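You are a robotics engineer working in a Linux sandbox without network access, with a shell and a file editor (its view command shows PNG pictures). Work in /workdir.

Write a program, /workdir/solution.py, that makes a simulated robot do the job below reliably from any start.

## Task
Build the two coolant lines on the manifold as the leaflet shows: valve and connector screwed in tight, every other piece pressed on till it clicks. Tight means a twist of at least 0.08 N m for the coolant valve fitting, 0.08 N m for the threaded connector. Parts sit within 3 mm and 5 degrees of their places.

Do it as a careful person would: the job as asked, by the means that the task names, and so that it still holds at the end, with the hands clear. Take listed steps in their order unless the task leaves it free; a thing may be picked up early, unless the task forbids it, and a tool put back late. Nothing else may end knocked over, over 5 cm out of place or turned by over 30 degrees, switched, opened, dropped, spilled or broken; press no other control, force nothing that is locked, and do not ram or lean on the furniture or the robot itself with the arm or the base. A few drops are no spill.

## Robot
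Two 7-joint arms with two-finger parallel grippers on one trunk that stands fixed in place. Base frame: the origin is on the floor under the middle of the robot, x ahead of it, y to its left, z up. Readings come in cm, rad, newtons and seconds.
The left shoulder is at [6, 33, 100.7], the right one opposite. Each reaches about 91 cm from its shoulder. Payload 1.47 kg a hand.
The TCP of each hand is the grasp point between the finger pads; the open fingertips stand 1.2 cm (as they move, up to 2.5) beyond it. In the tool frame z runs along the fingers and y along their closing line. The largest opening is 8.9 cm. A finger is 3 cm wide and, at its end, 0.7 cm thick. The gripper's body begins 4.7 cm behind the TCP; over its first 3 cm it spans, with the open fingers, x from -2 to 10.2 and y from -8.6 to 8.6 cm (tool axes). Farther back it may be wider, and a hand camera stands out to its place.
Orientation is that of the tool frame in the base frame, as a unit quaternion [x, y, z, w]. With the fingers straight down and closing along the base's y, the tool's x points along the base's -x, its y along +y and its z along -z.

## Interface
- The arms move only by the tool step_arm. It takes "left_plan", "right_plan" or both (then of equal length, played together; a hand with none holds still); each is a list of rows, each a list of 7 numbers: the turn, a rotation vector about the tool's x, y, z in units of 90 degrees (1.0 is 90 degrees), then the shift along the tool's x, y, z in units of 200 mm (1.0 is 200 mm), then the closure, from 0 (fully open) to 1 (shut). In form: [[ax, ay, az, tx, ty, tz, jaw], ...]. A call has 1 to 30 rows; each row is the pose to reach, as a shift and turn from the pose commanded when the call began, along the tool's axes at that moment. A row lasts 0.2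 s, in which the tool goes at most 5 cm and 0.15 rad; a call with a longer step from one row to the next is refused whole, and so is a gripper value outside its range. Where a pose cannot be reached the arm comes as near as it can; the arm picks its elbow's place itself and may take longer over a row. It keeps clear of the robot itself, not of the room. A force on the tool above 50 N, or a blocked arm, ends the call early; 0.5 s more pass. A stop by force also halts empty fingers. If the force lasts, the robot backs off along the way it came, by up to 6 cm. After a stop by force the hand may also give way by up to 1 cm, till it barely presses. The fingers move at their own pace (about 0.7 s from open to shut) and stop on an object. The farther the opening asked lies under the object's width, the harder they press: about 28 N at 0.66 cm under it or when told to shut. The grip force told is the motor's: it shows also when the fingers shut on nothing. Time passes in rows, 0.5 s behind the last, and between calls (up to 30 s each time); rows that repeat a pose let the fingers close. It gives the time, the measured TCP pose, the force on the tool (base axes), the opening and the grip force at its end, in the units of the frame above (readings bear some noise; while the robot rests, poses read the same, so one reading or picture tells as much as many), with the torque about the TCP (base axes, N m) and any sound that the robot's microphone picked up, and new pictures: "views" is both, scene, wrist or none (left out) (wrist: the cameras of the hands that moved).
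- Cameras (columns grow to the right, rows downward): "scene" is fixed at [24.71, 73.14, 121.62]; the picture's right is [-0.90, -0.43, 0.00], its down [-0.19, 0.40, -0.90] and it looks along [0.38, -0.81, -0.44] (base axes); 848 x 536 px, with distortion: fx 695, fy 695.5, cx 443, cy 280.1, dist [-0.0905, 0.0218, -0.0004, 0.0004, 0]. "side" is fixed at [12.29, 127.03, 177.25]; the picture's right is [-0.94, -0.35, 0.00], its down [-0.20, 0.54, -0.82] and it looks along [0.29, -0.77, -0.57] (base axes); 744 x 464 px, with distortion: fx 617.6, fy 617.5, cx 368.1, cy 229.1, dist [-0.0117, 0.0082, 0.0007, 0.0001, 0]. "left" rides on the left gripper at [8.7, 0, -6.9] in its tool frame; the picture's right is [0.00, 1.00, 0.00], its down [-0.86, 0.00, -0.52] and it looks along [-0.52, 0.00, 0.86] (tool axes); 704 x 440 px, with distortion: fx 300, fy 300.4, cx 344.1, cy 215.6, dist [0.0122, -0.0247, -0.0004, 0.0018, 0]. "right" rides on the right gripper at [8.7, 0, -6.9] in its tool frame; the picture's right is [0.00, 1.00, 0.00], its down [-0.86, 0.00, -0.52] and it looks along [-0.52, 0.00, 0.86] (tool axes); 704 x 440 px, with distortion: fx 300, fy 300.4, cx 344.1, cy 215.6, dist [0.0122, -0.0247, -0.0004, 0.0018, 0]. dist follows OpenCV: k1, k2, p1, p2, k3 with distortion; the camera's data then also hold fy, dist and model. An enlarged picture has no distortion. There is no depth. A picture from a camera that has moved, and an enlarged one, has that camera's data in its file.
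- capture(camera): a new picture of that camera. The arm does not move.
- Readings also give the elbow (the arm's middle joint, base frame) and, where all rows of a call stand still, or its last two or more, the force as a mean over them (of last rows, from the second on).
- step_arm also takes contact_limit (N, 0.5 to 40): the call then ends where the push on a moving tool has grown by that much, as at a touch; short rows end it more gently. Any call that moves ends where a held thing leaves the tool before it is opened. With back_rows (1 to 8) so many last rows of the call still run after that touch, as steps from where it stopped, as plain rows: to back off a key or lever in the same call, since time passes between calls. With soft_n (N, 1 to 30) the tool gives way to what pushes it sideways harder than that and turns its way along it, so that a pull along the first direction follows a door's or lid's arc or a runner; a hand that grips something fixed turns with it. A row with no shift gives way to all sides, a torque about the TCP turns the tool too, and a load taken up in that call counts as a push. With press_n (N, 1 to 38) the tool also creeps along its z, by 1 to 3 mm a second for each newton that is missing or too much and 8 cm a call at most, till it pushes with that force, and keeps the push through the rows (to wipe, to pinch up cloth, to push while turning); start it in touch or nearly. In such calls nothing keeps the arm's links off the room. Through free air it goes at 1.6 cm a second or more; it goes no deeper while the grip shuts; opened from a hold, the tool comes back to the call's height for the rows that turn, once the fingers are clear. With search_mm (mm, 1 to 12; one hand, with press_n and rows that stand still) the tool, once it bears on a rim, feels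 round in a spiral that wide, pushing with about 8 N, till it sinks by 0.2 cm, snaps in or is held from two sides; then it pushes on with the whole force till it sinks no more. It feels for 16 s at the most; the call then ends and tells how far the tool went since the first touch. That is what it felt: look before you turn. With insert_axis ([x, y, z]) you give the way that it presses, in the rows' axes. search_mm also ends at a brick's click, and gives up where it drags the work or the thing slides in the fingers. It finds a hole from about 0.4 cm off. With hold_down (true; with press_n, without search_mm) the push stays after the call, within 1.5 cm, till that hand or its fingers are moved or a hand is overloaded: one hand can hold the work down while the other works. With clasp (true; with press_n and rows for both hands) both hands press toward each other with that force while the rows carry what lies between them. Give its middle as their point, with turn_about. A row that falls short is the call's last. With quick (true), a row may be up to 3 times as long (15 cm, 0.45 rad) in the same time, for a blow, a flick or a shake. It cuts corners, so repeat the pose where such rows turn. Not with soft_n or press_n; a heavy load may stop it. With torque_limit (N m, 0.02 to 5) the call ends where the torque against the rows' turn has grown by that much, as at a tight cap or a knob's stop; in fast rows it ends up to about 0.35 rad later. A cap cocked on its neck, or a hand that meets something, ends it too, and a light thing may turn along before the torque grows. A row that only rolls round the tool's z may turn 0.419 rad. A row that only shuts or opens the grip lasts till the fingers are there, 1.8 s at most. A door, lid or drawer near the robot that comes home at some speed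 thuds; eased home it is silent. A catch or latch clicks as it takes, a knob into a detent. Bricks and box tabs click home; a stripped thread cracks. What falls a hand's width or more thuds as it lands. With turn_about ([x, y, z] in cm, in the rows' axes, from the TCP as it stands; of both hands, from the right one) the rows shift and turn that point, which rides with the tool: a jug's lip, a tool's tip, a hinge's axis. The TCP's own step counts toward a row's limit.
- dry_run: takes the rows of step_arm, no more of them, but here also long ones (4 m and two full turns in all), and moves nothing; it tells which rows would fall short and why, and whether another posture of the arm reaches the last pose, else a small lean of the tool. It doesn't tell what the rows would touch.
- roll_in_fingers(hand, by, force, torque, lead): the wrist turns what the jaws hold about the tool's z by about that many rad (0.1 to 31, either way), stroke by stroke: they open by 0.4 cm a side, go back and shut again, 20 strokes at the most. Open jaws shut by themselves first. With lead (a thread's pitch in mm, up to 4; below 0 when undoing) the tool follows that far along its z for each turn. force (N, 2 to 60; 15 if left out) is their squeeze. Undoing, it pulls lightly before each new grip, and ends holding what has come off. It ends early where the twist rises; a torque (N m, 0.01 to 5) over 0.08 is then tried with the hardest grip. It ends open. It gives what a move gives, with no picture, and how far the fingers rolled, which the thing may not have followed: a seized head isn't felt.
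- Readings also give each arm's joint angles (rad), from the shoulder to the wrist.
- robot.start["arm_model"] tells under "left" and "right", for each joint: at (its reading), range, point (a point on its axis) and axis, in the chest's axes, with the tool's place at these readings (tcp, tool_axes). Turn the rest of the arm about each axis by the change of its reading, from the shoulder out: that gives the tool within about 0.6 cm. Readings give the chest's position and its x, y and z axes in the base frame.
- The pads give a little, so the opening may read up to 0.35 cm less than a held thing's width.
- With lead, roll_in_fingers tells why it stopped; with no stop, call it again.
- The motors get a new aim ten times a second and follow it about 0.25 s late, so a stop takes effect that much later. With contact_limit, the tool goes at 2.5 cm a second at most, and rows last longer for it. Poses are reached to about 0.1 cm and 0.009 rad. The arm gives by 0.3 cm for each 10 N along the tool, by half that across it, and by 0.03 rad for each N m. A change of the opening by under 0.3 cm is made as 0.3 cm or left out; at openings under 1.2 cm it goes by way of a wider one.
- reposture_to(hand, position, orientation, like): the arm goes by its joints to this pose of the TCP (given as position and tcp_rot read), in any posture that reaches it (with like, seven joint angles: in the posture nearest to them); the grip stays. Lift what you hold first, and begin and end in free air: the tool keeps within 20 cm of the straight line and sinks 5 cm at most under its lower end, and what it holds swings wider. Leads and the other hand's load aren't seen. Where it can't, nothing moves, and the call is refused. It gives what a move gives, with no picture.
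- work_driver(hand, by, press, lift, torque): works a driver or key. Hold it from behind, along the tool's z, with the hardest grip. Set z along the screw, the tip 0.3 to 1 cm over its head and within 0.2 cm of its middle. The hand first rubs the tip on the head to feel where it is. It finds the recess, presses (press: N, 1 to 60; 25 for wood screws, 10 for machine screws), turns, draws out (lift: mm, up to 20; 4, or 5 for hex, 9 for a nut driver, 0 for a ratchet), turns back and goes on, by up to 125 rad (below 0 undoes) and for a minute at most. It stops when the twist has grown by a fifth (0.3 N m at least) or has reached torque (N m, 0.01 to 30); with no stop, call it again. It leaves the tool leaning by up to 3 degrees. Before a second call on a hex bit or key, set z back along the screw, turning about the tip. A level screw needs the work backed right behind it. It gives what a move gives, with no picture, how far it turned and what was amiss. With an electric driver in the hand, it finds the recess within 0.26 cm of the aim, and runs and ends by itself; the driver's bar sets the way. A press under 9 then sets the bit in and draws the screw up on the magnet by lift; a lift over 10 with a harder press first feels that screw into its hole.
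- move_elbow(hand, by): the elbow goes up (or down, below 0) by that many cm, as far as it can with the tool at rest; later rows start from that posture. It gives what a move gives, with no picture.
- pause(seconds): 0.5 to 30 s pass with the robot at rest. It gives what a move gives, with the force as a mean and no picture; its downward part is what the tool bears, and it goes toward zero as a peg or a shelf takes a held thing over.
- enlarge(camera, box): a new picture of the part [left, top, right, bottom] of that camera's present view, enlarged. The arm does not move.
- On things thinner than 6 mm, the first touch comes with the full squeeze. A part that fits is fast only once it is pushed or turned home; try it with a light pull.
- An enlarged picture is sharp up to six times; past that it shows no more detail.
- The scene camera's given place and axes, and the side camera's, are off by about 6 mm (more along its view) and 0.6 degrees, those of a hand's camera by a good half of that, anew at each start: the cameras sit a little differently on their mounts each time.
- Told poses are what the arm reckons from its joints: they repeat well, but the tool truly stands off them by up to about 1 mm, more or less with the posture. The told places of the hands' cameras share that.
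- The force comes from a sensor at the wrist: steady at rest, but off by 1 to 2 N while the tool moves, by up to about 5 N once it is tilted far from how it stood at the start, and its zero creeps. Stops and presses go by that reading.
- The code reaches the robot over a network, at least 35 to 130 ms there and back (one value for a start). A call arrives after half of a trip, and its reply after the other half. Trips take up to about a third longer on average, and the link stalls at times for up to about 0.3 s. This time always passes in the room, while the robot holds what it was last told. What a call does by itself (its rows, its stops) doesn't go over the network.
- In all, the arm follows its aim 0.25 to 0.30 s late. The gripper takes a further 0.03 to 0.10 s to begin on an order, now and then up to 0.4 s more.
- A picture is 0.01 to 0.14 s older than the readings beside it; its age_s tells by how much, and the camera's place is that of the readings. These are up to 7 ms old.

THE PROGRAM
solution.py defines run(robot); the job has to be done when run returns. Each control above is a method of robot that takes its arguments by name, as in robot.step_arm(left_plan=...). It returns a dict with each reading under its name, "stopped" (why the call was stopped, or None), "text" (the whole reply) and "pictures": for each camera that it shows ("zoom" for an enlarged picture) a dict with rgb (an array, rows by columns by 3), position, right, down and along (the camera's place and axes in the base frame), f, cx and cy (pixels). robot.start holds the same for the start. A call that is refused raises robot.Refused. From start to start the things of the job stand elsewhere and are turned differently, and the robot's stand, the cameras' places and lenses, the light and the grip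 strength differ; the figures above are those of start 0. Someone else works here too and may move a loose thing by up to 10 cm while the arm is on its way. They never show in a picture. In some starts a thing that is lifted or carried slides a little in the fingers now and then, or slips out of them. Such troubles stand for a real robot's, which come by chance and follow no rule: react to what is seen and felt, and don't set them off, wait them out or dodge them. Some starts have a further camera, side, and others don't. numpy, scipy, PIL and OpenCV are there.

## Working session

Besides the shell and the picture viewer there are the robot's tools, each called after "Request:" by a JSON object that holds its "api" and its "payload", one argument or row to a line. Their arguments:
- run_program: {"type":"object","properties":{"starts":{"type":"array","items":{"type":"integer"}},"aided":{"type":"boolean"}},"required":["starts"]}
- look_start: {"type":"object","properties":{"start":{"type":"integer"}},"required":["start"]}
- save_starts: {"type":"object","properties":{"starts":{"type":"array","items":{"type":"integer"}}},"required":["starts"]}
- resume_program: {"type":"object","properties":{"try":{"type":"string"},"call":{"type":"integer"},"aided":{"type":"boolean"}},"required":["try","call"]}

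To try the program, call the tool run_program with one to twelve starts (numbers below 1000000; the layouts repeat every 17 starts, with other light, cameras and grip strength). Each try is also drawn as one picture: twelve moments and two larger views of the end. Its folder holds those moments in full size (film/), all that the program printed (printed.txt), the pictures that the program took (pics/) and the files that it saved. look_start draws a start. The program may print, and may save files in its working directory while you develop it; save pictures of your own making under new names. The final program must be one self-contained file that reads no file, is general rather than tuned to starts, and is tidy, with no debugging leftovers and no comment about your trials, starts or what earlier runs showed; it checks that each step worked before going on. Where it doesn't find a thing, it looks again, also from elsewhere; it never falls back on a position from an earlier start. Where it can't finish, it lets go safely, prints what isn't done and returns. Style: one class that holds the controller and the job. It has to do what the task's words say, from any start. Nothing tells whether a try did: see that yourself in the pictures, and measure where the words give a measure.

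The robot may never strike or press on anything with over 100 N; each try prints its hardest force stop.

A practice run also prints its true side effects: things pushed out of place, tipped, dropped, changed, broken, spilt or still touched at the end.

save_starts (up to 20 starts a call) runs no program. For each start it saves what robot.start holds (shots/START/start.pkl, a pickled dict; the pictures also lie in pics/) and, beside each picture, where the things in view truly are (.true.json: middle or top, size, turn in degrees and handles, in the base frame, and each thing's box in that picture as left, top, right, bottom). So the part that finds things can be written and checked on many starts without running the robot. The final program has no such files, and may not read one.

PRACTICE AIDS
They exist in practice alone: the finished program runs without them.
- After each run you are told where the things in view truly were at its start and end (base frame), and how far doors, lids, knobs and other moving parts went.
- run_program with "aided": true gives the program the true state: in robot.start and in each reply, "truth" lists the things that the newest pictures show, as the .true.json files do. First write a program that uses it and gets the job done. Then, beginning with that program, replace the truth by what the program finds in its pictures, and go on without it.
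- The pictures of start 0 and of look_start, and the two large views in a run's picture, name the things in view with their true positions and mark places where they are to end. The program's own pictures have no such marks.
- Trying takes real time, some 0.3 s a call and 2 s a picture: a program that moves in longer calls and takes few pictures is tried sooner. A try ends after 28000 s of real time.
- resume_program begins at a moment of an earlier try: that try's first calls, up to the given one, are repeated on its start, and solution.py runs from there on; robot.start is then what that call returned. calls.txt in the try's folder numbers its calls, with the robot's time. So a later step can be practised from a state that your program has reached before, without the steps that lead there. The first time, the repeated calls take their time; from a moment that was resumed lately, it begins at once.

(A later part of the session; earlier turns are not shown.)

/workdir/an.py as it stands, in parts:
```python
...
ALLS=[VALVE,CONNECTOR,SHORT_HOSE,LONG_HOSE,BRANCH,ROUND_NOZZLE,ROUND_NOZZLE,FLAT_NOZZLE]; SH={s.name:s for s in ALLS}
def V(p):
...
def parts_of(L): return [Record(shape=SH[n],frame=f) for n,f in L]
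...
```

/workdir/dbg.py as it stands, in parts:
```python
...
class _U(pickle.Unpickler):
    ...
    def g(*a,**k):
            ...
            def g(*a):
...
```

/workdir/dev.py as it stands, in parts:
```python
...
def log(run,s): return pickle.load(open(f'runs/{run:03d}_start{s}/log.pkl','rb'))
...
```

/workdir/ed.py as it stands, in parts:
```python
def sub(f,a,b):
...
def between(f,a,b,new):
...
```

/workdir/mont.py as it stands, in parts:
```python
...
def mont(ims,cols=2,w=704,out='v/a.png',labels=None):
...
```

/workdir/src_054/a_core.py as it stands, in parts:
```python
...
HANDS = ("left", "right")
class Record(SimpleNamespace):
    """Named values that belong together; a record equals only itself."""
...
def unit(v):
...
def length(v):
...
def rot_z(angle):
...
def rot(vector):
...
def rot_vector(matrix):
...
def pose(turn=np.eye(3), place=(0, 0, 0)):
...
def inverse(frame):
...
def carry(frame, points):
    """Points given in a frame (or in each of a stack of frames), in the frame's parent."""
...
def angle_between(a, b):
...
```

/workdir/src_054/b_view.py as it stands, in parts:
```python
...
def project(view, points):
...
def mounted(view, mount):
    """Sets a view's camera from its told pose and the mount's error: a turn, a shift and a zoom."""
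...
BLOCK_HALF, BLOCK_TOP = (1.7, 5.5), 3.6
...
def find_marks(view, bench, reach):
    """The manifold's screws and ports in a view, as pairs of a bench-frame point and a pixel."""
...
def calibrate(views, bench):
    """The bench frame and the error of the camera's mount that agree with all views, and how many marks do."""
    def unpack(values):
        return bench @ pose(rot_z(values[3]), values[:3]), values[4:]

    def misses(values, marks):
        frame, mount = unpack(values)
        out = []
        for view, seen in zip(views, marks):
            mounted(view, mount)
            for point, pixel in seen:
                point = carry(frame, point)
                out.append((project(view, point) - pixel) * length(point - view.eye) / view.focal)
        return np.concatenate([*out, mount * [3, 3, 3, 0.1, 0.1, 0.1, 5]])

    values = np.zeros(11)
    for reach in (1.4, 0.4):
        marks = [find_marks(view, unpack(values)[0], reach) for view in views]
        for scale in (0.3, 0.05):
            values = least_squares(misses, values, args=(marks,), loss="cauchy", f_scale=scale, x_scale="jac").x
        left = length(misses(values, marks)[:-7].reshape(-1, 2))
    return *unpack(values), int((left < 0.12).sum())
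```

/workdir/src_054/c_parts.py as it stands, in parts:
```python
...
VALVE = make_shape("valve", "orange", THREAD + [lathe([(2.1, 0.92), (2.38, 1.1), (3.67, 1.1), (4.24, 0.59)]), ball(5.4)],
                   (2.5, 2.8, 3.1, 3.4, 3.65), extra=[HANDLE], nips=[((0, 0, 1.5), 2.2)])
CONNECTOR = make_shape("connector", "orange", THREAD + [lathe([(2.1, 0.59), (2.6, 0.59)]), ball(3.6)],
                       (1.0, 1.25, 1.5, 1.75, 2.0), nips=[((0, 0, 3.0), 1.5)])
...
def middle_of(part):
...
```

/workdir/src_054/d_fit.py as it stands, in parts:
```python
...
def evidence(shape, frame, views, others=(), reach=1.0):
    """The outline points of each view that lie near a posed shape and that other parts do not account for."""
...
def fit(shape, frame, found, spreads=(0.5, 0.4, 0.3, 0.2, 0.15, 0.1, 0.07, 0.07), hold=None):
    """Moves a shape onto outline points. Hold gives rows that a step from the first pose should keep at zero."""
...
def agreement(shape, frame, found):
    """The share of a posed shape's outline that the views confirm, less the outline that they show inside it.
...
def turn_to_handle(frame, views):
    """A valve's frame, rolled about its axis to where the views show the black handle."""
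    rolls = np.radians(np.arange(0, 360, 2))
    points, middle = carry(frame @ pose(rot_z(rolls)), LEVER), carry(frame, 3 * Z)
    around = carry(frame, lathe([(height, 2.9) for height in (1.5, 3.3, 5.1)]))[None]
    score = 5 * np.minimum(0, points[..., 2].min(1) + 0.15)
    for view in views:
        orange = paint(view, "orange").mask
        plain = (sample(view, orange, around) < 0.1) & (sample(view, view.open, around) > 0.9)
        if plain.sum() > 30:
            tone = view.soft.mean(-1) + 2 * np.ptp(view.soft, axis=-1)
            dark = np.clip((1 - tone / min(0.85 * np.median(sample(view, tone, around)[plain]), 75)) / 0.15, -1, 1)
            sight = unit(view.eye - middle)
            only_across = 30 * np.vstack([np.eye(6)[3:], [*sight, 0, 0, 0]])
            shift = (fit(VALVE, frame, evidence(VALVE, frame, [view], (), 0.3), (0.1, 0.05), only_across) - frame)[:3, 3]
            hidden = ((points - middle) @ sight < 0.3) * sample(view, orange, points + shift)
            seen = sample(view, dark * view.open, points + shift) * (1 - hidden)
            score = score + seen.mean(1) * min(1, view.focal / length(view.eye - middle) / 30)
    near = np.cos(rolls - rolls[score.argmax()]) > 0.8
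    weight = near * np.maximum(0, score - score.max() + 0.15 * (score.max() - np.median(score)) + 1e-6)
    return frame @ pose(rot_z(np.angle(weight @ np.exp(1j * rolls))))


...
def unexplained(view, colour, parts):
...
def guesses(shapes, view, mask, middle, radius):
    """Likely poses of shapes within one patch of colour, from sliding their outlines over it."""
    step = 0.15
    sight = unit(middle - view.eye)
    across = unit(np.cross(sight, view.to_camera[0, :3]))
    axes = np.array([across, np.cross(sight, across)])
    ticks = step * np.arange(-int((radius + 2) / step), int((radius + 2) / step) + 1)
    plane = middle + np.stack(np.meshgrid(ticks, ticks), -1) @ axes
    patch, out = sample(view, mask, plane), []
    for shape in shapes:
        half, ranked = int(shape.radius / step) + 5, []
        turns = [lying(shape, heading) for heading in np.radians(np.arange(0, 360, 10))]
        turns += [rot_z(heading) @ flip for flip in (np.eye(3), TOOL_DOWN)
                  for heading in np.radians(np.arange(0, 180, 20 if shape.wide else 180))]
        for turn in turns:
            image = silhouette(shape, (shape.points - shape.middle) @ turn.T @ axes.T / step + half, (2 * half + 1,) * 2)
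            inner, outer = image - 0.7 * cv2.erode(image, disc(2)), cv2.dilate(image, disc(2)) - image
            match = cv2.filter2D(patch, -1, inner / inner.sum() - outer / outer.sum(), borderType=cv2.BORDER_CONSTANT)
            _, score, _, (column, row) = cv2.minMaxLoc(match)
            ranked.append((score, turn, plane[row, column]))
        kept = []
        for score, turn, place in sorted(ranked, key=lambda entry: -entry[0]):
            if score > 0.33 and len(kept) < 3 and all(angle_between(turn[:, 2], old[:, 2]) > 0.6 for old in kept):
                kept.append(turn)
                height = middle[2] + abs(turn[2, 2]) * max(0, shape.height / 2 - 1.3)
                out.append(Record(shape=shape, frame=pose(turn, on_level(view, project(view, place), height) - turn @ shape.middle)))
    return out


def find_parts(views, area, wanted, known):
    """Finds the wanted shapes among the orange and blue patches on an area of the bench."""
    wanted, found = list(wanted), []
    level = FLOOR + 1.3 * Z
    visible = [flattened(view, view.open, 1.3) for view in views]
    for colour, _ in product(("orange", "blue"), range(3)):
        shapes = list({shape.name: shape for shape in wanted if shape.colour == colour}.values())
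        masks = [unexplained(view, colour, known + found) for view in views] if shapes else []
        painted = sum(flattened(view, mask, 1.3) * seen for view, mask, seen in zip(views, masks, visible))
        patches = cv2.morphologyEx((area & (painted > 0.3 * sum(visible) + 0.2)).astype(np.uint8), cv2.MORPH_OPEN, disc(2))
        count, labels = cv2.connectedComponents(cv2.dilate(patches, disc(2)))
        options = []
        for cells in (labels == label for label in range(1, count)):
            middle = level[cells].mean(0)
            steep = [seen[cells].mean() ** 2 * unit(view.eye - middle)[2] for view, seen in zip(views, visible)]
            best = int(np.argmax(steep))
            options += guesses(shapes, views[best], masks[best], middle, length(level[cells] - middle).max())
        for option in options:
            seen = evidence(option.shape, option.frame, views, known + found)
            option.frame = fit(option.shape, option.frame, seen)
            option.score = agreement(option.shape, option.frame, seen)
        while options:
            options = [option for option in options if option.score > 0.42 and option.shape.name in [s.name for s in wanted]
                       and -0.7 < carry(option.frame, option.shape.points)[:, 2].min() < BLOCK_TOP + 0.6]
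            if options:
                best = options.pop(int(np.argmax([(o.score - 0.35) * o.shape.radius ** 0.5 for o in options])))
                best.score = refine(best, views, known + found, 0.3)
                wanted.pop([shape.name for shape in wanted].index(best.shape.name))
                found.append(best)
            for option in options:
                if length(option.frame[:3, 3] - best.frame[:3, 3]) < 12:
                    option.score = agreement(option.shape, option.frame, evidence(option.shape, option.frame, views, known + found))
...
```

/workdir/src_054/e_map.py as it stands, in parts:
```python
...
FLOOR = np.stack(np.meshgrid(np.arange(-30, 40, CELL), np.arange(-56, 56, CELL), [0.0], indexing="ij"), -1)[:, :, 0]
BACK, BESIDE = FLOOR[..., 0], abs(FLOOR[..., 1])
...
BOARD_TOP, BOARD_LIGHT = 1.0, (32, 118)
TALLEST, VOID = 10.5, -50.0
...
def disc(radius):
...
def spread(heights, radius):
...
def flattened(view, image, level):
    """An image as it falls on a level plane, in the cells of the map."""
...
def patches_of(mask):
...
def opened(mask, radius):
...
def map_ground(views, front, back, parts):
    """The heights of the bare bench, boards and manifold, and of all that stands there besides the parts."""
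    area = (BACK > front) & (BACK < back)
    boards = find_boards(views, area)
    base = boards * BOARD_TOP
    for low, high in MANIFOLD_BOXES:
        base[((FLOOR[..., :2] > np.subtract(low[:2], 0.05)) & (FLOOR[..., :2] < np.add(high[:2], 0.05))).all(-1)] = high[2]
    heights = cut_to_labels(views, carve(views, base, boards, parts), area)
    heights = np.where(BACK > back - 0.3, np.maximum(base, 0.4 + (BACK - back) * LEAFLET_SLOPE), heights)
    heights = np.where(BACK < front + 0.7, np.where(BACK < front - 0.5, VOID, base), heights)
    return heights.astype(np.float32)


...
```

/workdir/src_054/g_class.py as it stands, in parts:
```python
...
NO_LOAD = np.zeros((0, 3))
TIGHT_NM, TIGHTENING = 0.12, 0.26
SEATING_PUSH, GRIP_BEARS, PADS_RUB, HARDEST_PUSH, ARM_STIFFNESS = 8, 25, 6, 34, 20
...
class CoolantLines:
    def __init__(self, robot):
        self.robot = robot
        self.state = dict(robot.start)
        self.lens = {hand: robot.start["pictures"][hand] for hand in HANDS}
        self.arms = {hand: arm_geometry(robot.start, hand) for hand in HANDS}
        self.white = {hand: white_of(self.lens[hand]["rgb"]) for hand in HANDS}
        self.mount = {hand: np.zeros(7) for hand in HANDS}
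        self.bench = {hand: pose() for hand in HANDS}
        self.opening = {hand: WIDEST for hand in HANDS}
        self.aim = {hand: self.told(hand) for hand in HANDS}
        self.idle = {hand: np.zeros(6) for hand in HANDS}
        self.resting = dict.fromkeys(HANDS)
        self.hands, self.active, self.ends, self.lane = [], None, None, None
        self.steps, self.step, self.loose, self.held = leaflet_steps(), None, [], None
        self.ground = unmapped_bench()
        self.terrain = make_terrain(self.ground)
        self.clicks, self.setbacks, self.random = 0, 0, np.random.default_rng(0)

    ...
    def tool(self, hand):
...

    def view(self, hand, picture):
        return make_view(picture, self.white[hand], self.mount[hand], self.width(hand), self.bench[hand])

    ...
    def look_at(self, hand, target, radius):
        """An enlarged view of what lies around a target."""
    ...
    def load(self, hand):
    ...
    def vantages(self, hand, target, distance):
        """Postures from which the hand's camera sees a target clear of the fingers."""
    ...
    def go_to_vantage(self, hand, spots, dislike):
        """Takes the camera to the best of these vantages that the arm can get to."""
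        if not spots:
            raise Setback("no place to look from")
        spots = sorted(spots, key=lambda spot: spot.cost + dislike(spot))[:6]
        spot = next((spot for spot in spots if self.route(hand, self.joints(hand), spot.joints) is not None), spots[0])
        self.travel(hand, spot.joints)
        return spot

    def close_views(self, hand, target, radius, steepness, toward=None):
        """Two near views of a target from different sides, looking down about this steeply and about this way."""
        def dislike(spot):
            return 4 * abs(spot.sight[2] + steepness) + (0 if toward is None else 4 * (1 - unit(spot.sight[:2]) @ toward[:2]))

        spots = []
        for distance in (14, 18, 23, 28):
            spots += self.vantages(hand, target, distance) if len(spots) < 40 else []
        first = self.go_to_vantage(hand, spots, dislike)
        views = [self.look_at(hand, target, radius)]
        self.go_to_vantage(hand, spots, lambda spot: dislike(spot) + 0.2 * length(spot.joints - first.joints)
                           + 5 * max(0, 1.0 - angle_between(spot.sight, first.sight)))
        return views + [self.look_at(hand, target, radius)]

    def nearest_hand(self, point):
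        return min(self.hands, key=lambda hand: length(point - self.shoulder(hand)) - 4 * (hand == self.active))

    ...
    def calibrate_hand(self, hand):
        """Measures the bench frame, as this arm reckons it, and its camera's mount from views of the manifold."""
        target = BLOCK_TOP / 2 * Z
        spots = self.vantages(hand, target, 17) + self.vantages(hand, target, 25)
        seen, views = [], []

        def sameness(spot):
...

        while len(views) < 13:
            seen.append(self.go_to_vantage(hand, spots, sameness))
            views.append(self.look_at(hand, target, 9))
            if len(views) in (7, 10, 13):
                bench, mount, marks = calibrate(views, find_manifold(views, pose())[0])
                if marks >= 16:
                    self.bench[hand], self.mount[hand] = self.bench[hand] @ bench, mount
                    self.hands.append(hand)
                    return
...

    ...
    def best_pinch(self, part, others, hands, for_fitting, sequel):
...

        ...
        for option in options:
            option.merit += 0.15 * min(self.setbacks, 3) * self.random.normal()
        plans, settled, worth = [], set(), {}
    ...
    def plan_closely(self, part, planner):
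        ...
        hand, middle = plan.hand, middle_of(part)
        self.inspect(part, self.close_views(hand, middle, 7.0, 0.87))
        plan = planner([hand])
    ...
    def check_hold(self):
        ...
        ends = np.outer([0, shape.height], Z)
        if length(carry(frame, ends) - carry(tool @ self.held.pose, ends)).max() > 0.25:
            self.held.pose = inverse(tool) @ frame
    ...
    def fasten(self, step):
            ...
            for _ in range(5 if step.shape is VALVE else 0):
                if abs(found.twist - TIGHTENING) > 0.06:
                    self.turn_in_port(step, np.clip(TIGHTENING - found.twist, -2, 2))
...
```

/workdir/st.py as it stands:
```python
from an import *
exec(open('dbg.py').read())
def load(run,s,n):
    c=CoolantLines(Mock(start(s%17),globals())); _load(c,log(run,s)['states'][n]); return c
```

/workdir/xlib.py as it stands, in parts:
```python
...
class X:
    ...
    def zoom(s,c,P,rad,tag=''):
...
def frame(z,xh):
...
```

```bash
cd /workdir; cat > u8.py <<'E'
from an import *
np.set_printoptions(precision=2,suppress=True,linewidth=200)
def hfit(p,held,firmv):
    v=V(p); shape=SH[p['held'][0]]; tool=p['tool']; frame=tool@held
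    firm=np.array(firmv)[:,None]*np.kron(np.eye(2),tool[:3,:3].T)
    alike=[o for o in parts_of(p['parts']) if o.shape.colour==shape.colour]
    for spreads in((0.6,0.4,0.3,0.2),(0.15,0.1,0.07,0.07,0.05)):
        ev=evidence(shape,frame,[v],alike,2*spreads[0]); frame=fit(shape,frame,ev,spreads,firm)
    return inverse(tool)@frame, agreement(shape,frame,ev)
rows={}
for run,ss in((53,[0,2,3,4,5,6]),(54,[1,3,7,8,9,11,12,13,14,15,16])):
  for s in ss:
    P=log(run,s)['pics']
    for a,b in zip(P,P[1:]):
        if a['tag'].endswith('take/check_hold') and b['tag'].endswith('set_on/check_hold'):
            n=a['held'][0]; sh=SH[n]; h=a['held'][1]; fv=[0.7,0.7 if sh is VALVE else 3,0.7,2.5,0.7,2.5]
            fa,sa=hfit(a,h,fv); fb,sb=hfit(b,h,fv)
            d=lambda f,g:(*(f[:3,3]-g[:3,3]),np.degrees(rot_vector(f[:3,:3]@g[:3,:3].T))[1])
            rows.setdefault(n,[]).append((s,*d(fa,h),*d(fb,fa),a['w']-b['w']))
for n,r in rows.items():
    r=np.array(r); print(n,'median',np.median(r,0)[1:],'mad',1.5*np.median(abs(r-np.median(r,0)),0)[1:])
    for x in r:
        if length(x[5:8])>0.12 or abs(x[8])>4 or abs(x[9])>0.05: print('   ',x)
E
export OMP_NUM_THREADS=1 OPENBLAS_NUM_THREADS=1; python u8.py
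```

```text
valve median [ 0.01  0.02 -0.04 -0.76 -0.02  0.03 -0.01 -0.09  0.  ] mad [0.05 0.06 0.07 0.51 0.04 0.05 0.04 0.26 0.  ]
    [ 2.   -0.07 -0.06 -0.07 -0.35 -0.03 -0.2  -0.07 -0.56  0.  ]
    [ 1.   -0.06 -0.03 -0.11 -0.76  0.04  0.13  0.09  0.75  0.  ]
    [12.   -0.01  0.06 -0.05 -1.02  0.05 -0.12  0.04 -0.28  0.  ]
connector median [ 0.   -0.   -0.01 -0.78 -0.02 -0.   -0.03 -0.34  0.  ] mad [0.04 0.01 0.05 1.02 0.03 0.01 0.02 0.21 0.  ]
    [ 3.   -0.02  0.   -0.06 -1.89 -0.14 -0.   -0.28 -4.27  0.09]
    [11.    0.    0.01 -0.03 -1.62 -0.08 -0.02 -0.09 -0.33  0.  ]
    [12.   -0.   -0.03 -0.   -0.08 -0.03  0.03 -0.14 -3.62  0.03]
short hose median [ 0.    0.   -0.01 -0.6  -0.03  0.01 -0.05 -0.43  0.  ] mad [0.03 0.01 0.04 0.53 0.03 0.03 0.06 0.6  0.  ]
    [ 3.    0.03 -0.   -0.   -0.85 -0.11 -0.01 -0.1  -0.07  0.  ]
    [ 7.    0.03  0.02 -0.04 -1.45 -0.   -0.02 -0.13 -2.89  0.08]
    [11.   -0.   -0.02 -0.   -0.13 -0.11  0.02 -0.14 -0.26  0.  ]
    [15.    0.02 -0.02  0.01 -0.13 -0.08  0.01 -0.09 -0.77  0.  ]
branch median [ 0.01 -0.    0.02 -0.92 -0.01  0.    0.04 -0.05  0.  ] mad [0.04 0.03 0.08 1.54 0.04 0.04 0.08 0.36 0.  ]
    [ 2.   -0.03 -0.01 -0.03  0.24 -0.02 -0.12 -0.04 -0.14  0.  ]
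    [ 3.   -0.08  0.02 -0.01 -1.93 -0.   -0.01  0.21 -3.2   0.02]
    [ 4.    0.08  0.03  0.11 -3.88 -0.05 -0.03  0.12 -1.43  0.  ]
    [ 5.    0.01  0.01 -0.   -0.86 -0.05  0.02  0.19  6.38  0.06]
round nozzle median [-0.01  0.    0.01  0.51 -0.03  0.   -0.02  0.31  0.  ] mad [0.03 0.01 0.09 2.1  0.03 0.01 0.05 1.18 0.  ]
    [ 0.    0.06  0.01  0.19  4.16 -0.04  0.01 -0.15 -3.66  0.  ]
    [  3.    -0.03   0.     0.24   7.7    0.08   0.    -0.31 -11.26   0.  ]
    [ 1.   -0.04 -0.02 -0.01 -0.58 -0.11  0.03 -0.07 -0.27  0.  ]
    [13.   -0.03 -0.01  0.2   4.6  -0.1   0.01 -0.15 -1.32  0.  ]
long hose median [ 0.03  0.01  0.02 -0.11 -0.03 -0.01 -0.02 -0.25  0.  ] mad [0.06 0.03 0.08 0.57 0.05 0.02 0.05 0.39 0.  ]
    [ 3.   -0.01  0.12 -0.13  0.84 -0.01 -0.05  0.11 -0.98  0.  ]
    [ 4.    0.14  0.03  0.02 -0.6  -0.09 -0.06 -0.06 -0.51  0.  ]
    [15.    0.1   0.    0.12  0.78 -0.1   0.   -0.09 -0.21  0.  ]
flat nozzle median [ 0.01  0.    0.04  0.84 -0.05 -0.01 -0.05  0.06  0.  ] mad [0.05 0.03 0.04 2.47 0.08 0.02 0.06 1.64 0.  ]
    [ 3.   -0.02 -0.01 -0.09 -1.18 -0.13  0.03 -0.09 -1.05  0.04]
    [ 3.    0.05 -0.06  0.05  0.45 -0.09 -0.02 -0.08 -0.05  0.04]
    [12.    0.17  0.02  0.25  7.41 -0.17 -0.01 -0.2  -4.49  0.  ]
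    [13.    0.01  0.01  0.02 -0.45 -0.12 -0.02 -0.26  4.3   0.  ]
    [15.   -0.06  0.03 -0.02  1.08 -0.07 -0.04 -0.06  0.59  0.05]
```

```bash
cd /workdir; cat > u9.py <<'E'
from an import *
P=log(54,10)['pics']; ims=[]
for i in(86,87,88):
    v=V(P[i]); f=[f for n,f in P[88]['parts'] if n=='valve'][0]; c=project(v,carry(f,3*Z)).astype(int)
    t=v.soft.mean(-1)+2*np.ptp(v.soft,axis=-1); r=130
    ims.append(cv2.applyColorMap(np.clip(t[max(0,c[1]-r):c[1]+r,c[0]-r:c[0]+r]*3,0,255).astype(np.uint8),cv2.COLORMAP_TURBO))
for i in(86,87,88):
    v=V(P[i]); c=project(v,carry(f,3*Z)).astype(int); ims.append(np.clip(v.rgb[max(0,c[1]-r):c[1]+r,c[0]-r:c[0]+r,::-1]*3,0,255).astype(np.uint8))
mont(ims,3,400)
for idx in([86,87],[86,87,88],[88],[107,108,109]):
    print(idx,np.round(-turn_to_handle(f,[V(P[i]) for i in idx])[:3,1],2))
E
python u9.py
```

```text
[86, 87] [-0.01  0.65 -0.76]
[86, 87, 88] [ 0.   -0.67 -0.75]
[88] [ 0.   -0.65 -0.76]
[107, 108, 109] [ 0.   -0.66 -0.75]
```

View /workdir/v/a.png

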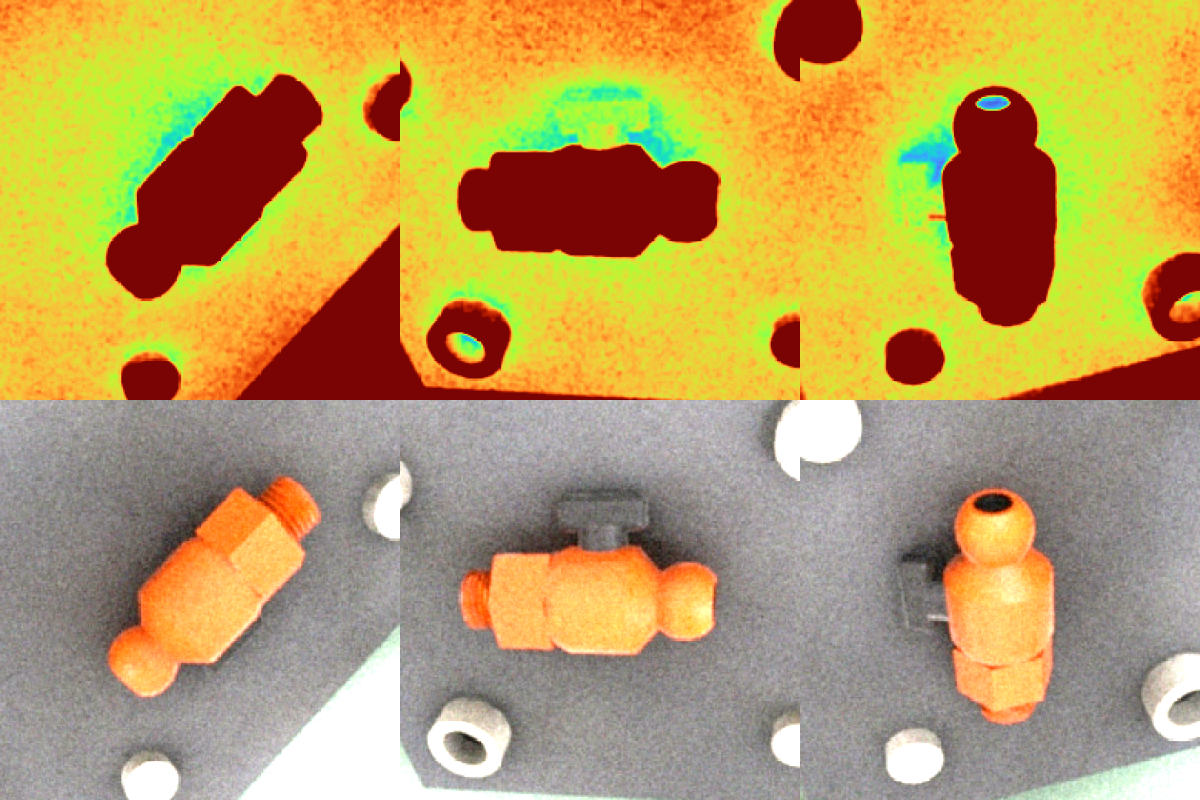

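```bash
cd /workdir; cat > u10.py <<'E'
from an import *
import pickle
np.set_printoptions(precision=2,suppress=True,linewidth=200)
# gather marks of calibration views, and marks of later near views as a held-out check
D=[]
for run,ss in((53,[0,2,3,4,5,6]),(54,[1,3,7,8,9,10,11,12,13,14,15,16])):
  for s in ss:
    P=log(run,s)['pics']
    for h in HANDS:
        C=[p for p in P if p['tag']=='calibrate_hand' and p['hand']==h]
        later=[p for p in P if p['hand']==h and 'close_views' in p['tag']]
        if not later: continue
        last=later[-1]; out=[]
        for grp in(C,later[:40]):
            o=[]
            for p in grp:
                q=dict(p); q['bench']=last['bench']; q['mount']=last['mount']; v=V(q)
                M=[(a,b) for a,b in find_marks(v,pose(),0.45)] if length(v.eye)<32 and abs(project(v,2*Z)-[352,220]).max()<900 else []
                o.append(dict(told=v.told,told_focal=v.told_focal,centre=v.centre,marks=M))
            out.append(o)
        D.append((run,s,h,last['bench'],last['mount'],*out))
        print(run,s,h,[round(length(inverse(inverse(o['told']))[:3,3]-1.8*Z)) for o in out[0]],sum(len(o['marks']) for o in out[0]),sum(len(o['marks']) for o in out[1]))
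pickle.dump(D,open('/tmp/cal.pkl','wb'))
E
export OMP_NUM_THREADS=1 OPENBLAS_NUM_THREADS=1; python u10.py
```

```text
53 0 left [25, 24, 17, 25, 25, 25, 16] 34 37
53 0 right [17, 25, 24, 17, 24, 16, 25] 30 27
53 2 left [16, 24, 24, 24, 16, 24, 16] 30 37
53 2 right [24, 24, 24, 24, 24, 24, 24] 27 15
53 3 left [17, 18, 26, 25, 17, 18, 26] 30 7
53 3 right [25, 26, 18, 25, 25, 25, 26] 36 46
53 4 right [25, 25, 25, 25, 25, 25, 25] 34 50
53 5 left [19, 19, 27, 19, 18, 19, 27] 32 8
53 5 right [27, 27, 19, 27, 27, 19, 27] 34 42
53 6 right [25, 25, 25, 25, 25, 25, 25] 28 48
54 1 left [24, 25, 17, 24, 25, 17, 16] 33 59
54 1 right [24, 17, 17, 17, 25, 16, 25] 34 1
54 3 left [17, 18, 26, 25, 17, 18, 26] 30 2
54 3 right [25, 25, 18, 25, 25, 25, 26] 36 35
54 7 right [25, 25, 25, 25, 25, 25, 25] 34 34
54 8 left [17, 25, 17, 25, 25, 25, 17] 32 4
54 8 right [25, 25, 17, 25, 25, 25, 17] 33 46
54 9 right [25, 26, 25, 26, 25, 25, 25] 31 33
54 10 left [23, 23, 15, 15, 23, 15, 16] 24 5
54 10 right [15, 15, 15, 15, 23, 15, 23] 24 0
54 11 left [25, 17, 17, 25, 25, 17, 17] 29 39
54 11 right [25, 17, 25, 25, 25, 25, 25] 34 15
54 12 left [17, 17, 17, 25, 17, 17, 25] 31 12
54 12 right [25, 25, 16, 25, 25, 25, 17] 35 50
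54 13 left [17, 17, 17, 17, 25, 25, 25] 32 2
54 13 right [25, 25, 17, 25, 25, 25, 17] 35 41
54 14 left [24, 16, 16, 16, 16, 16, 16] 34 55
54 14 right [24, 16, 24, 24, 24, 16, 25] 32 19
54 15 left [24, 25, 16, 16, 25, 16, 16] 33 72
54 15 right [24, 17, 16, 16, 24, 16, 24] 30 25
54 16 left [25, 17, 17, 25, 17, 17, 17] 30 9
54 16 right [17, 17, 25, 25, 25, 25, 25] 31 42
```

```bash
cd /workdir; cat > u11.py <<'E'
from an import *
import pickle
np.set_printoptions(precision=2,suppress=True,linewidth=200)
D=pickle.load(open('/tmp/cal.pkl','rb'))
def miss(vals,views):
    fr=pose(rot_z(vals[3]),vals[:3]); out=[]
    for o in views:
        v=mounted(Record(**o),vals[4:])
        for pt,px in o['marks']:
            pt=carry(fr,pt); out.append((project(v,pt)-px)*length(pt-v.eye)/v.focal)
    return np.array(out).reshape(-1,2)
def solve(views,prior,sc):
    x=np.zeros(11)
    for s in(0.3,sc): x=least_squares(lambda v:np.concatenate([miss(v,views).ravel(),v[4:]*prior]),x,loss='cauchy',f_scale=s,x_scale='jac').x
    return x
for name,prior,sc in(('now',[3,3,3,.1,.1,.1,5],.05),('z',[3,3,3,.1,.1,.1,60],.05),('zr',[10,10,10,.15,.15,.1,60],.05),('zr.1',[10,10,10,.15,.15,.1,60],.1),('zr2.1',[20,20,10,.2,.2,.1,100],.1),('zr3.15',[30,30,10,.3,.3,.2,100],.15)):
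    e=[]
    for run,s,h,b,m,C,L in D:
        if sum(len(o['marks']) for o in L)<15: continue
        x=solve(C,np.array(prior),sc); e.append(np.median(length(miss(x,L))))
    print(name,np.round(np.mean(e),3),(np.array(e)*100).astype(int))
X_=[]
for run,s,h,b,m,C,L in D:
    if sum(len(o['marks']) for o in L)>=30:
        x=solve(C+L,np.array([3,3,3,.1,.1,.1,5]),.1); X_.append(x[4:]*[57,57,57,1,1,1,100]); 
        if s in(9,13): print(s,h,x[:4],X_[-1],np.median(length(miss(x,L))),np.median(length(miss(x,C))))
print(np.mean(X_,0),np.std(X_,0))
E
export OMP_NUM_THREADS=1 OPENBLAS_NUM_THREADS=1; python u11.py
```

```text
now 0.057 [ 7  2  6  3  6  5  5  2  5  6  3 10 11  3  4  4  6  8  6  6  3  3]
z 0.058 [ 7  2  6  3  7  5  5  2  5  6  2 10 11  4  4  4  6  8  6  5  3  3]
zr 0.056 [7 2 5 2 7 5 6 3 5 6 3 8 9 4 4 3 6 7 6 6 4 3]
zr.1 0.061 [ 9  2  5  2  8  5 13  3  5  5  3  9  9  4  5  3  8  7  6  6  4  3]
zr2.1 0.059 [ 8  2  5  3  6  6 12  5  6  4  3  8  8  5  4  3  8  7  5  6  4  3]
zr3.15 0.06 [ 8  2  5  3  5  6 14  6  6  2  3  7  8  5  4  3  8  7  5  7  4  3]
9 right [0.02 0.01 0.04 0.02] [-0.   -0.45  0.07 -0.15  0.2   0.58  0.18] 0.03701057532613108 0.07171319711557181
13 right [-0.01 -0.01  0.04 -0.  ] [-0.28  0.2   0.12  0.54 -0.07  0.27 -0.04] 0.03793753365302295 0.04076195629653836
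[-0.05  0.04  0.01 -0.04  0.04 -0.04 -0.04] [0.17 0.23 0.2  0.2  0.21 0.36 0.18]
```

```bash
cd /workdir; cat ed.py; cat sim.py | head -120; grep -n "mount" src/*.py | cut -c1-150
```

```text
def sub(f,a,b):
    import glob
    f=glob.glob(f'/workdir/src/{f}*.py')[0]; s=open(f).read(); assert s.count(a)==1,(f,s.count(a),a); open(f,'w').write(s.replace(a,b))
def between(f,a,b,new):
    import glob
    f=glob.glob(f'/workdir/src/{f}*.py')[0]; s=open(f).read(); i=s.index(a); j=s.index(b,i); open(f,'w').write(s[:i]+new+s[j:])
"""offline whole-job simulation: planning and routing only"""
import an
from st import *
import traceback
RUNS={**{s:43 for s in(0,1,3,5,6,7,9)},**{s:44 for s in(8,10,11,12,13,14,15,16)},2:39,4:37}
def survey_views(s):
    P=log(RUNS[s],s)['pics']; i=[p['tag'] for p in P].index('survey'); out=[]
    while i<len(P) and P[i]['tag']=='survey': out.append(V(P[i])); i+=1
    return out
def resurvey(s):
    views=survey_views(s); front,back=free_depth(views)
    loose=find_parts(views,(BACK>front-2)&(BACK<back+1)&(BESIDE<48),ALLS,[])
    pickle.dump((map_ground(views,front,back,loose),[(p.shape.name,p.frame) for p in loose],bench_ends(views,pose())),open(f'/tmp/sv{s}.pkl','wb'))
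    return s,len(loose),bench_ends(views,pose()),round(front,1)
def surveyed(s):
    L=log(RUNS[s],s); tr=open(f'runs/{RUNS[s]:03d}_start{s}/trace.txt').read().splitlines()
    n=[int(l[1:l.index(']')]) for l in tr if '> survey' in l][0]
    c=CoolantLines(Mock(start(s),globals()))
    for k,v in _U(io.BytesIO(zlib.decompress(L['states'][n]))).load().items(): setattr(c,k,v)
    g,loose,bench,lane,hands=L['snaps'][0]
    g,loose,ends=pickle.load(open(f'/tmp/sv{s}.pkl','rb')); c.ends=np.sort([*c.ends,*ends])[[0,-1]]
    c.ground,c.loose,c.bench,c.hands=g,parts_of(loose),bench,hands
    c.steps=leaflet_steps()
    if not hasattr(c,'resting') or c.resting is None: c.resting=dict.fromkeys(HANDS)
    c.remap(); c.set_lane(1.0)
    return c
from st import _U
def simulate(s,verbose=False,mod=None):
    c=surveyed(s); c.robot=M=Mock2(start(s),globals()); M.bind(c); out=[]; ymin=[0.0]; worst=[9.0]
    if mod: mod(c)
    step_arm=M.step_arm
    def sa(**k):
        r=step_arm(**k); h='left' if 'left_plan' in k else 'right'
        ymin[0]=min(ymin[0],c.arm_places(h,r[h+'_joint angles'])[1][:,1].min()); return r
    M.step_arm=sa
    M.roll_in_fingers=lambda **k:{'stopped':None,'text':''}
    c.look_at=lambda *a:None; c.inspect=lambda *a:None; c.check_hold=lambda:None; an.coverage=lambda *a:1.0
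    want=[2.0]
    def grip(h,o):
        c.opening[h]=o; c.state[h+'_gripper_width']=o if o>0 else want[0]
    c.grip=grip
    bp=c.best_pinch
    def best_pinch(*a):
        p=bp(*a)
        if p: want[0]=p.width
        return p
    c.best_pinch=best_pinch
    pt=c.pinch_top
    def pinch_top(step,turn,by_body=False):
        want[0]=2.15 if by_body else step.shape.crown[1]; return pt(step,turn,by_body)
    c.pinch_top=pinch_top
    c.push=lambda h,f:True
    c.relax=lambda h:None
    c.settle=lambda *a:None
    c.wiggle=lambda h:None
    gl=c.glide
    def glide(h,goal,stride=1.5,swing=0.12,**o):
        if o.get('contact_limit')==3 and not c.held and c.opening[h]>0:
            low=headroom(c.ground,carry(goal,hand_points(round(c.opening[h],1))[0]))
            if low<0: gl(h,shifted(goal,-low*Z),stride,swing); return 'touch'
        return gl(h,goal,stride,swing,**o)
    c.glide=glide
    def tighten(step):
        h=c.pinch_top(step,-1.9*Z)[0]; c.twist(h,-1.7); c.let_go_of_top(h)
        step.part.frame=step.frame@pose(rot_z(0.1)); return True
    c.tighten=tighten
    def examine(step):
        middle, facing = carry(step.frame, step.shape.middle), step.part.frame[:3, 1] if step.shape is VALVE else None
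        c.close_views(c.nearest_hand(middle), middle, step.shape.radius + 2.5, 0.55, facing)
        tw=yaw_of(step.frame[:3,:3].T@step.part.frame[:3,:3]); hi=0.0 if step.fast else 0.4
        if step.shape is not VALVE: tw=step.shape.wide*((tw+np.pi/2)%np.pi-np.pi/2)
        step.part.frame=step.frame@pose(rot_z(tw),hi*Z); c.remap()
        return Record(twist=tw,high=hi,askew=0.0)
    c.examine=examine
    pushed=[None]; bpu=c.best_push
    def best_push(part,hands):
        p=bpu(part,hands); pushed[0]=p and (part,p); return p
    c.best_push=best_push
    def survey(*a):
        if pushed[0]:
            part,p=pushed[0]; pushed[0]=None; f=shifted(part.frame,p.shift); H=with_parts(c.ground,c.others(part))
            part.frame=shifted(f,-max(0,headroom(H,carry(f,part.shape.skin)))*Z); c.remap(); out.append(f'push:{part.shape.name[:3]}{p.shift[:2].round()}')
    c.survey=survey
    def note(name,fmt):
        f=getattr(c,name)
        def g(*a):
            t=time.process_time(); r=f(*a); m=fmt(a,r)
            if m: out.append(m); verbose and print(m,f'{time.process_time()-t:.0f}s',flush=True)
            return r
        setattr(c,name,g)
    note('lay_down',lambda a,r:'mv:'+c.loose[-1].shape.name[:3]+(str(middle_of(c.loose[-1]).round()) if verbose else ''))
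    if verbose:
        for nm in('move_aside','uncover','nudge'): note(nm,lambda a,r,nm=nm:f'  {nm} {a[0].shape.name} {middle_of(a[0]).round()} {r}')
    note('carry_out',lambda a,r:a[0].shape.name[:3].upper())
    def pr(*a): out.append('!'+a[0].replace('Setback: ','')); verbose and print(*a,flush=True)
    an.print=pr; an.ATTEMPTS=3
    t=time.process_time()
    try: c.build(); ok=all(x.done for x in c.steps); c.persist(c.withdraw,c.clear_hand)
    except Exception: ok=False; out.append(traceback.format_exc()[-500:])
    return f"{s:2d} {'OK ' if ok else 'BAD'} rows{M.rows} cpu{time.process_time()-t:.0f} y{ymin[0]:.1f} lane{c.lane[0]:.1f} "+' '.join(out),c
def one(s): return simulate(s)[0]
if __name__=='__main__':
    S=eval(sys.argv[1])
    if len(sys.argv)>2:
        from multiprocessing import Pool
        print(Pool(2).map(resurvey,S))
    elif isinstance(S,int): print(simulate(S,True)[0])
    else:
        from multiprocessing import Pool
        for r in Pool(2).imap(one,S): print(r,flush=True)
src/b_view.py:53:def mounted(view, mount):
src/b_view.py:54:    """Sets a view's camera from its told pose and the mount's error: a turn, a shift and a zoom."""
src/b_view.py:55:    camera = view.told @ pose(rot(mount[:3]), mount[3:6])
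src/b_view.py:56:    view.eye, view.to_camera, view.focal = camera[:3, 3], inverse(camera), view.told_focal * (1 + mount[6])
src/b_view.py:60:def make_view(picture, white, mount, opening, bench):
src/b_view.py:66:    view = mounted(Record(rgb=(rgb / white).astype(np.float32), told=inverse(bench) @ pose(axes, picture["position"]),
src/b_view.py:67:                          told_focal=focal, centre=centre, paints={}), mount)
src/b_view.py:153:    """The bench frame and the error of the camera's mount that agree with all views, and how many marks do."""
src/b_view.py:158:        frame, mount = unpack(values)
src/b_view.py:161:            mounted(view, mount)
src/b_view.py:165:        return np.concatenate([*out, mount * [3, 3, 3, 0.1, 0.1, 0.1, 5]])
src/g_class.py:22:        self.mount = {hand: np.zeros(7) for hand in HANDS}
src/g_class.py:170:        return make_view(picture, self.white[hand], self.mount[hand], self.width(hand), self.bench[hand])
src/g_class.py:422:        """Measures the bench frame, as this arm reckons it, and its camera's mount from views of the manifold."""
src/g_class.py:435:                bench, mount, marks = calibrate(views, find_manifold(views, pose())[0])
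src/g_class.py:437:                    self.bench[hand], self.mount[hand] = self.bench[hand] @ bench, mount
```

```bash
cd /workdir; cat > e17.py <<'E'
from ed import *
# calibration
sub('b','''a turn, a shift and a zoom."""''','''a turn and a shift."""''')
sub('b','''    view.eye, view.to_camera, view.focal = camera[:3, 3], inverse(camera), view.told_focal * (1 + mount[6])''','''    view.eye, view.to_camera = camera[:3, 3], inverse(camera)''')
sub('b','told_focal=focal,','focal=focal,')
sub('b','mount * [3, 3, 3, 0.1, 0.1, 0.1, 5]]','mount * [10, 10, 10, 0.15, 0.15, 0.1]]')
sub('b','values = np.zeros(11)','values = np.zeros(10)')
sub('b','misses(values, marks)[:-7]','misses(values, marks)[:-6]')
sub('g','np.zeros(7) for hand','np.zeros(6) for hand')
sub('g','''        spots = self.vantages(hand, target, 17) + self.vantages(hand, target, 25)
        seen, views = [], []
''','''        far = self.vantages(hand, target, 25)
        near = self.vantages(hand, target, 15) + self.vantages(hand, target, 17) or far
        seen, views = [], []
''')
sub('g','''        while len(views) < 13:
            seen.append(self.go_to_vantage(hand, spots, sameness))''','''        while len(views) < 18:
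            seen.append(self.go_to_vantage(hand, near if len(views) % 3 else far, sameness))''')
sub('g','in (7, 10, 13):','in (12, 15, 18):')
sub('g','if marks >= 16:','if marks >= 24:')
# views
sub('g','''        spots = sorted(spots, key=lambda spot: spot.cost + dislike(spot))[:6]''','''        spots = sorted(spots, key=lambda spot: spot.cost + dislike(spot) + 2 * self.whim())[:6]''')
sub('g','''            option.merit += 0.15 * min(self.setbacks, 3) * self.random.normal()''','''            option.merit += self.whim()''')
sub('g','''    def view(self, hand, picture):''','''    def whim(self):
        """A little chance in a choice, so that a step that did not work out is tried in another way."""
        return 0.15 * min(self.setbacks, 3) * self.random.normal()

    def view(self, hand, picture):''')
between('g','    def close_views(','    def nearest_hand','''    def close_views(self, hand, target, radius, steepness, toward=None, count=2):
        """Near views of a target from different sides, looking down about this steeply and about this way."""
        def dislike(spot):
            return (4 * abs(spot.sight[2] + steepness) + (0 if toward is None else 4 * (1 - unit(spot.sight[:2]) @ toward[:2]))
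                    + sum(0.2 * length(spot.joints - old.joints) + 5 * max(0, 1 - angle_between(spot.sight, old.sight))
                          for old in taken))

        spots, taken, views = [], [], []
        for distance in (14, 18, 23, 28):
            spots += self.vantages(hand, target, distance) if len(spots) < 40 else []
        for _ in range(count):
            taken.append(self.go_to_vantage(hand, spots, dislike))
            views.append(self.look_at(hand, target, radius))
        return views

''')
sub('g','self.close_views(hand, middle, 7.0, 0.87))','self.close_views(hand, middle, 7.0, 0.87, count=4 if part.shape is VALVE else 2))')
sub('d','''    score = 5 * np.minimum(0, points[..., 2].min(1) + 0.15)
''','''    floor = np.clip(carry(frame, VALVE.points)[:, 2].min(), 0, BOARD_TOP)
    score = 5 * np.minimum(0, points[..., 2].min(1) - floor + 0.15)
''')
sub('g','ends)).max() > 0.25:','ends)).max() > 0.18:')
# finder
sub('d','''                  for heading in np.radians(np.arange(0, 180, 20 if shape.wide else 180))]
''','''                  for heading in np.radians(np.arange(0, 180, 20 if shape.wide else 180))]
        if middle[2] > BLOCK_TOP:
            turns += [rot_z(heading) @ rot(0.6 * X) for heading in np.radians(np.arange(0, 360, 20))]
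''')
between('d','def find_parts(','        count, labels =','''def find_parts(views, area, wanted, known):
    """Finds the wanted shapes among the orange and blue patches on an area of the bench, or else on what stands there."""
    wanted, found = list(wanted), []
    for height, colour, _ in product((1.3, 4.8, 8.0, 11.5, 15.0), ("orange", "blue"), range(3)):
        shapes = list({shape.name: shape for shape in wanted if shape.colour == colour}.values())
        if not shapes:
            continue
        level, visible = FLOOR + height * Z, [flattened(view, view.open, height) for view in views]
        masks = [unexplained(view, colour, known + found) for view in views]
        painted = sum(flattened(view, mask, height) * seen for view, mask, seen in zip(views, masks, visible))
        patches = opened(area & (painted > 0.3 * sum(visible) + 0.2) & ((height < 5) | (length(FLOOR) < 9)), 0.4)
''')
sub('d','''        count, labels = cv2.connectedComponents(cv2.dilate(patches, disc(2)))
        options = []
        for cells in (labels == label for label in range(1, count)):
''','''        options = []
        for cells in patches_of(spread(patches, 0.4)):
''')
sub('d','[:, 2].min() < BLOCK_TOP + 0.6]','[:, 2].min() < height + 3]')
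sub('e','''    heights = np.where(BACK > back - 0.3,''','''    heights[boards & (BESIDE > 30) & (heights > BOARD_TOP + 1)] = TALLEST  # Tools of bright steel mirror the bench.
    heights = np.where(BACK > back - 0.3,''')
# valve angle
sub('g','TIGHT_NM, TIGHTENING = 0.12, 0.26','TIGHT_NM, TIGHTENING = 0.12, 0.245')
sub('g','abs(found.twist - TIGHTENING) > 0.06','abs(found.twist - TIGHTENING) > 0.035')
E
python e17.py; cat > u12.py <<'E'
from an import *
np.set_printoptions(precision=2,suppress=True,linewidth=200)
P=log(54,3)['pics']
for a in(89,107,125):
    views=[V(p) for p in P[a:a+18]]; known=[p for p in parts_of(P[a]['parts']) if p.shape is VALVE]
    t=time.time(); F=find_parts(views,(BACK>-14)&(BACK<20)&(BESIDE<48),ALLS[1:],known)
    print([(p.shape.name,round(p.score,2),middle_of(p),p.frame[:3,2]) for p in F if p.shape is CONNECTOR],len(F),time.time()-t)
P=log(54,10)['pics']; f=[f for n,f in P[88]['parts'] if n=='valve'][0]
for idx in([86,87],[86,87,88],[107,108]):
    print(idx,np.round(-turn_to_handle(f,[V(P[i]) for i in idx])[:3,1],2))
E
export OMP_NUM_THREADS=1 OPENBLAS_NUM_THREADS=1; python u12.py
```

```text
[('connector', 0.82, array([ 0.7 , -4.21,  4.95]), array([ 0.49, -0.36,  0.79]))] 7 6.243608474731445
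[('connector', 0.84, array([ 0.71, -4.24,  4.94]), array([ 0.49, -0.37,  0.79]))] 7 8.658061504364014
[('connector', 0.87, array([ 0.72, -4.2 ,  4.97]), array([ 0.49, -0.37,  0.78]))] 7 5.14782977104187
[86, 87] [ 0.01 -0.91 -0.42]
[86, 87, 88] [ 0.01 -0.89 -0.46]
[107, 108] [-0.01  0.87 -0.49]
```

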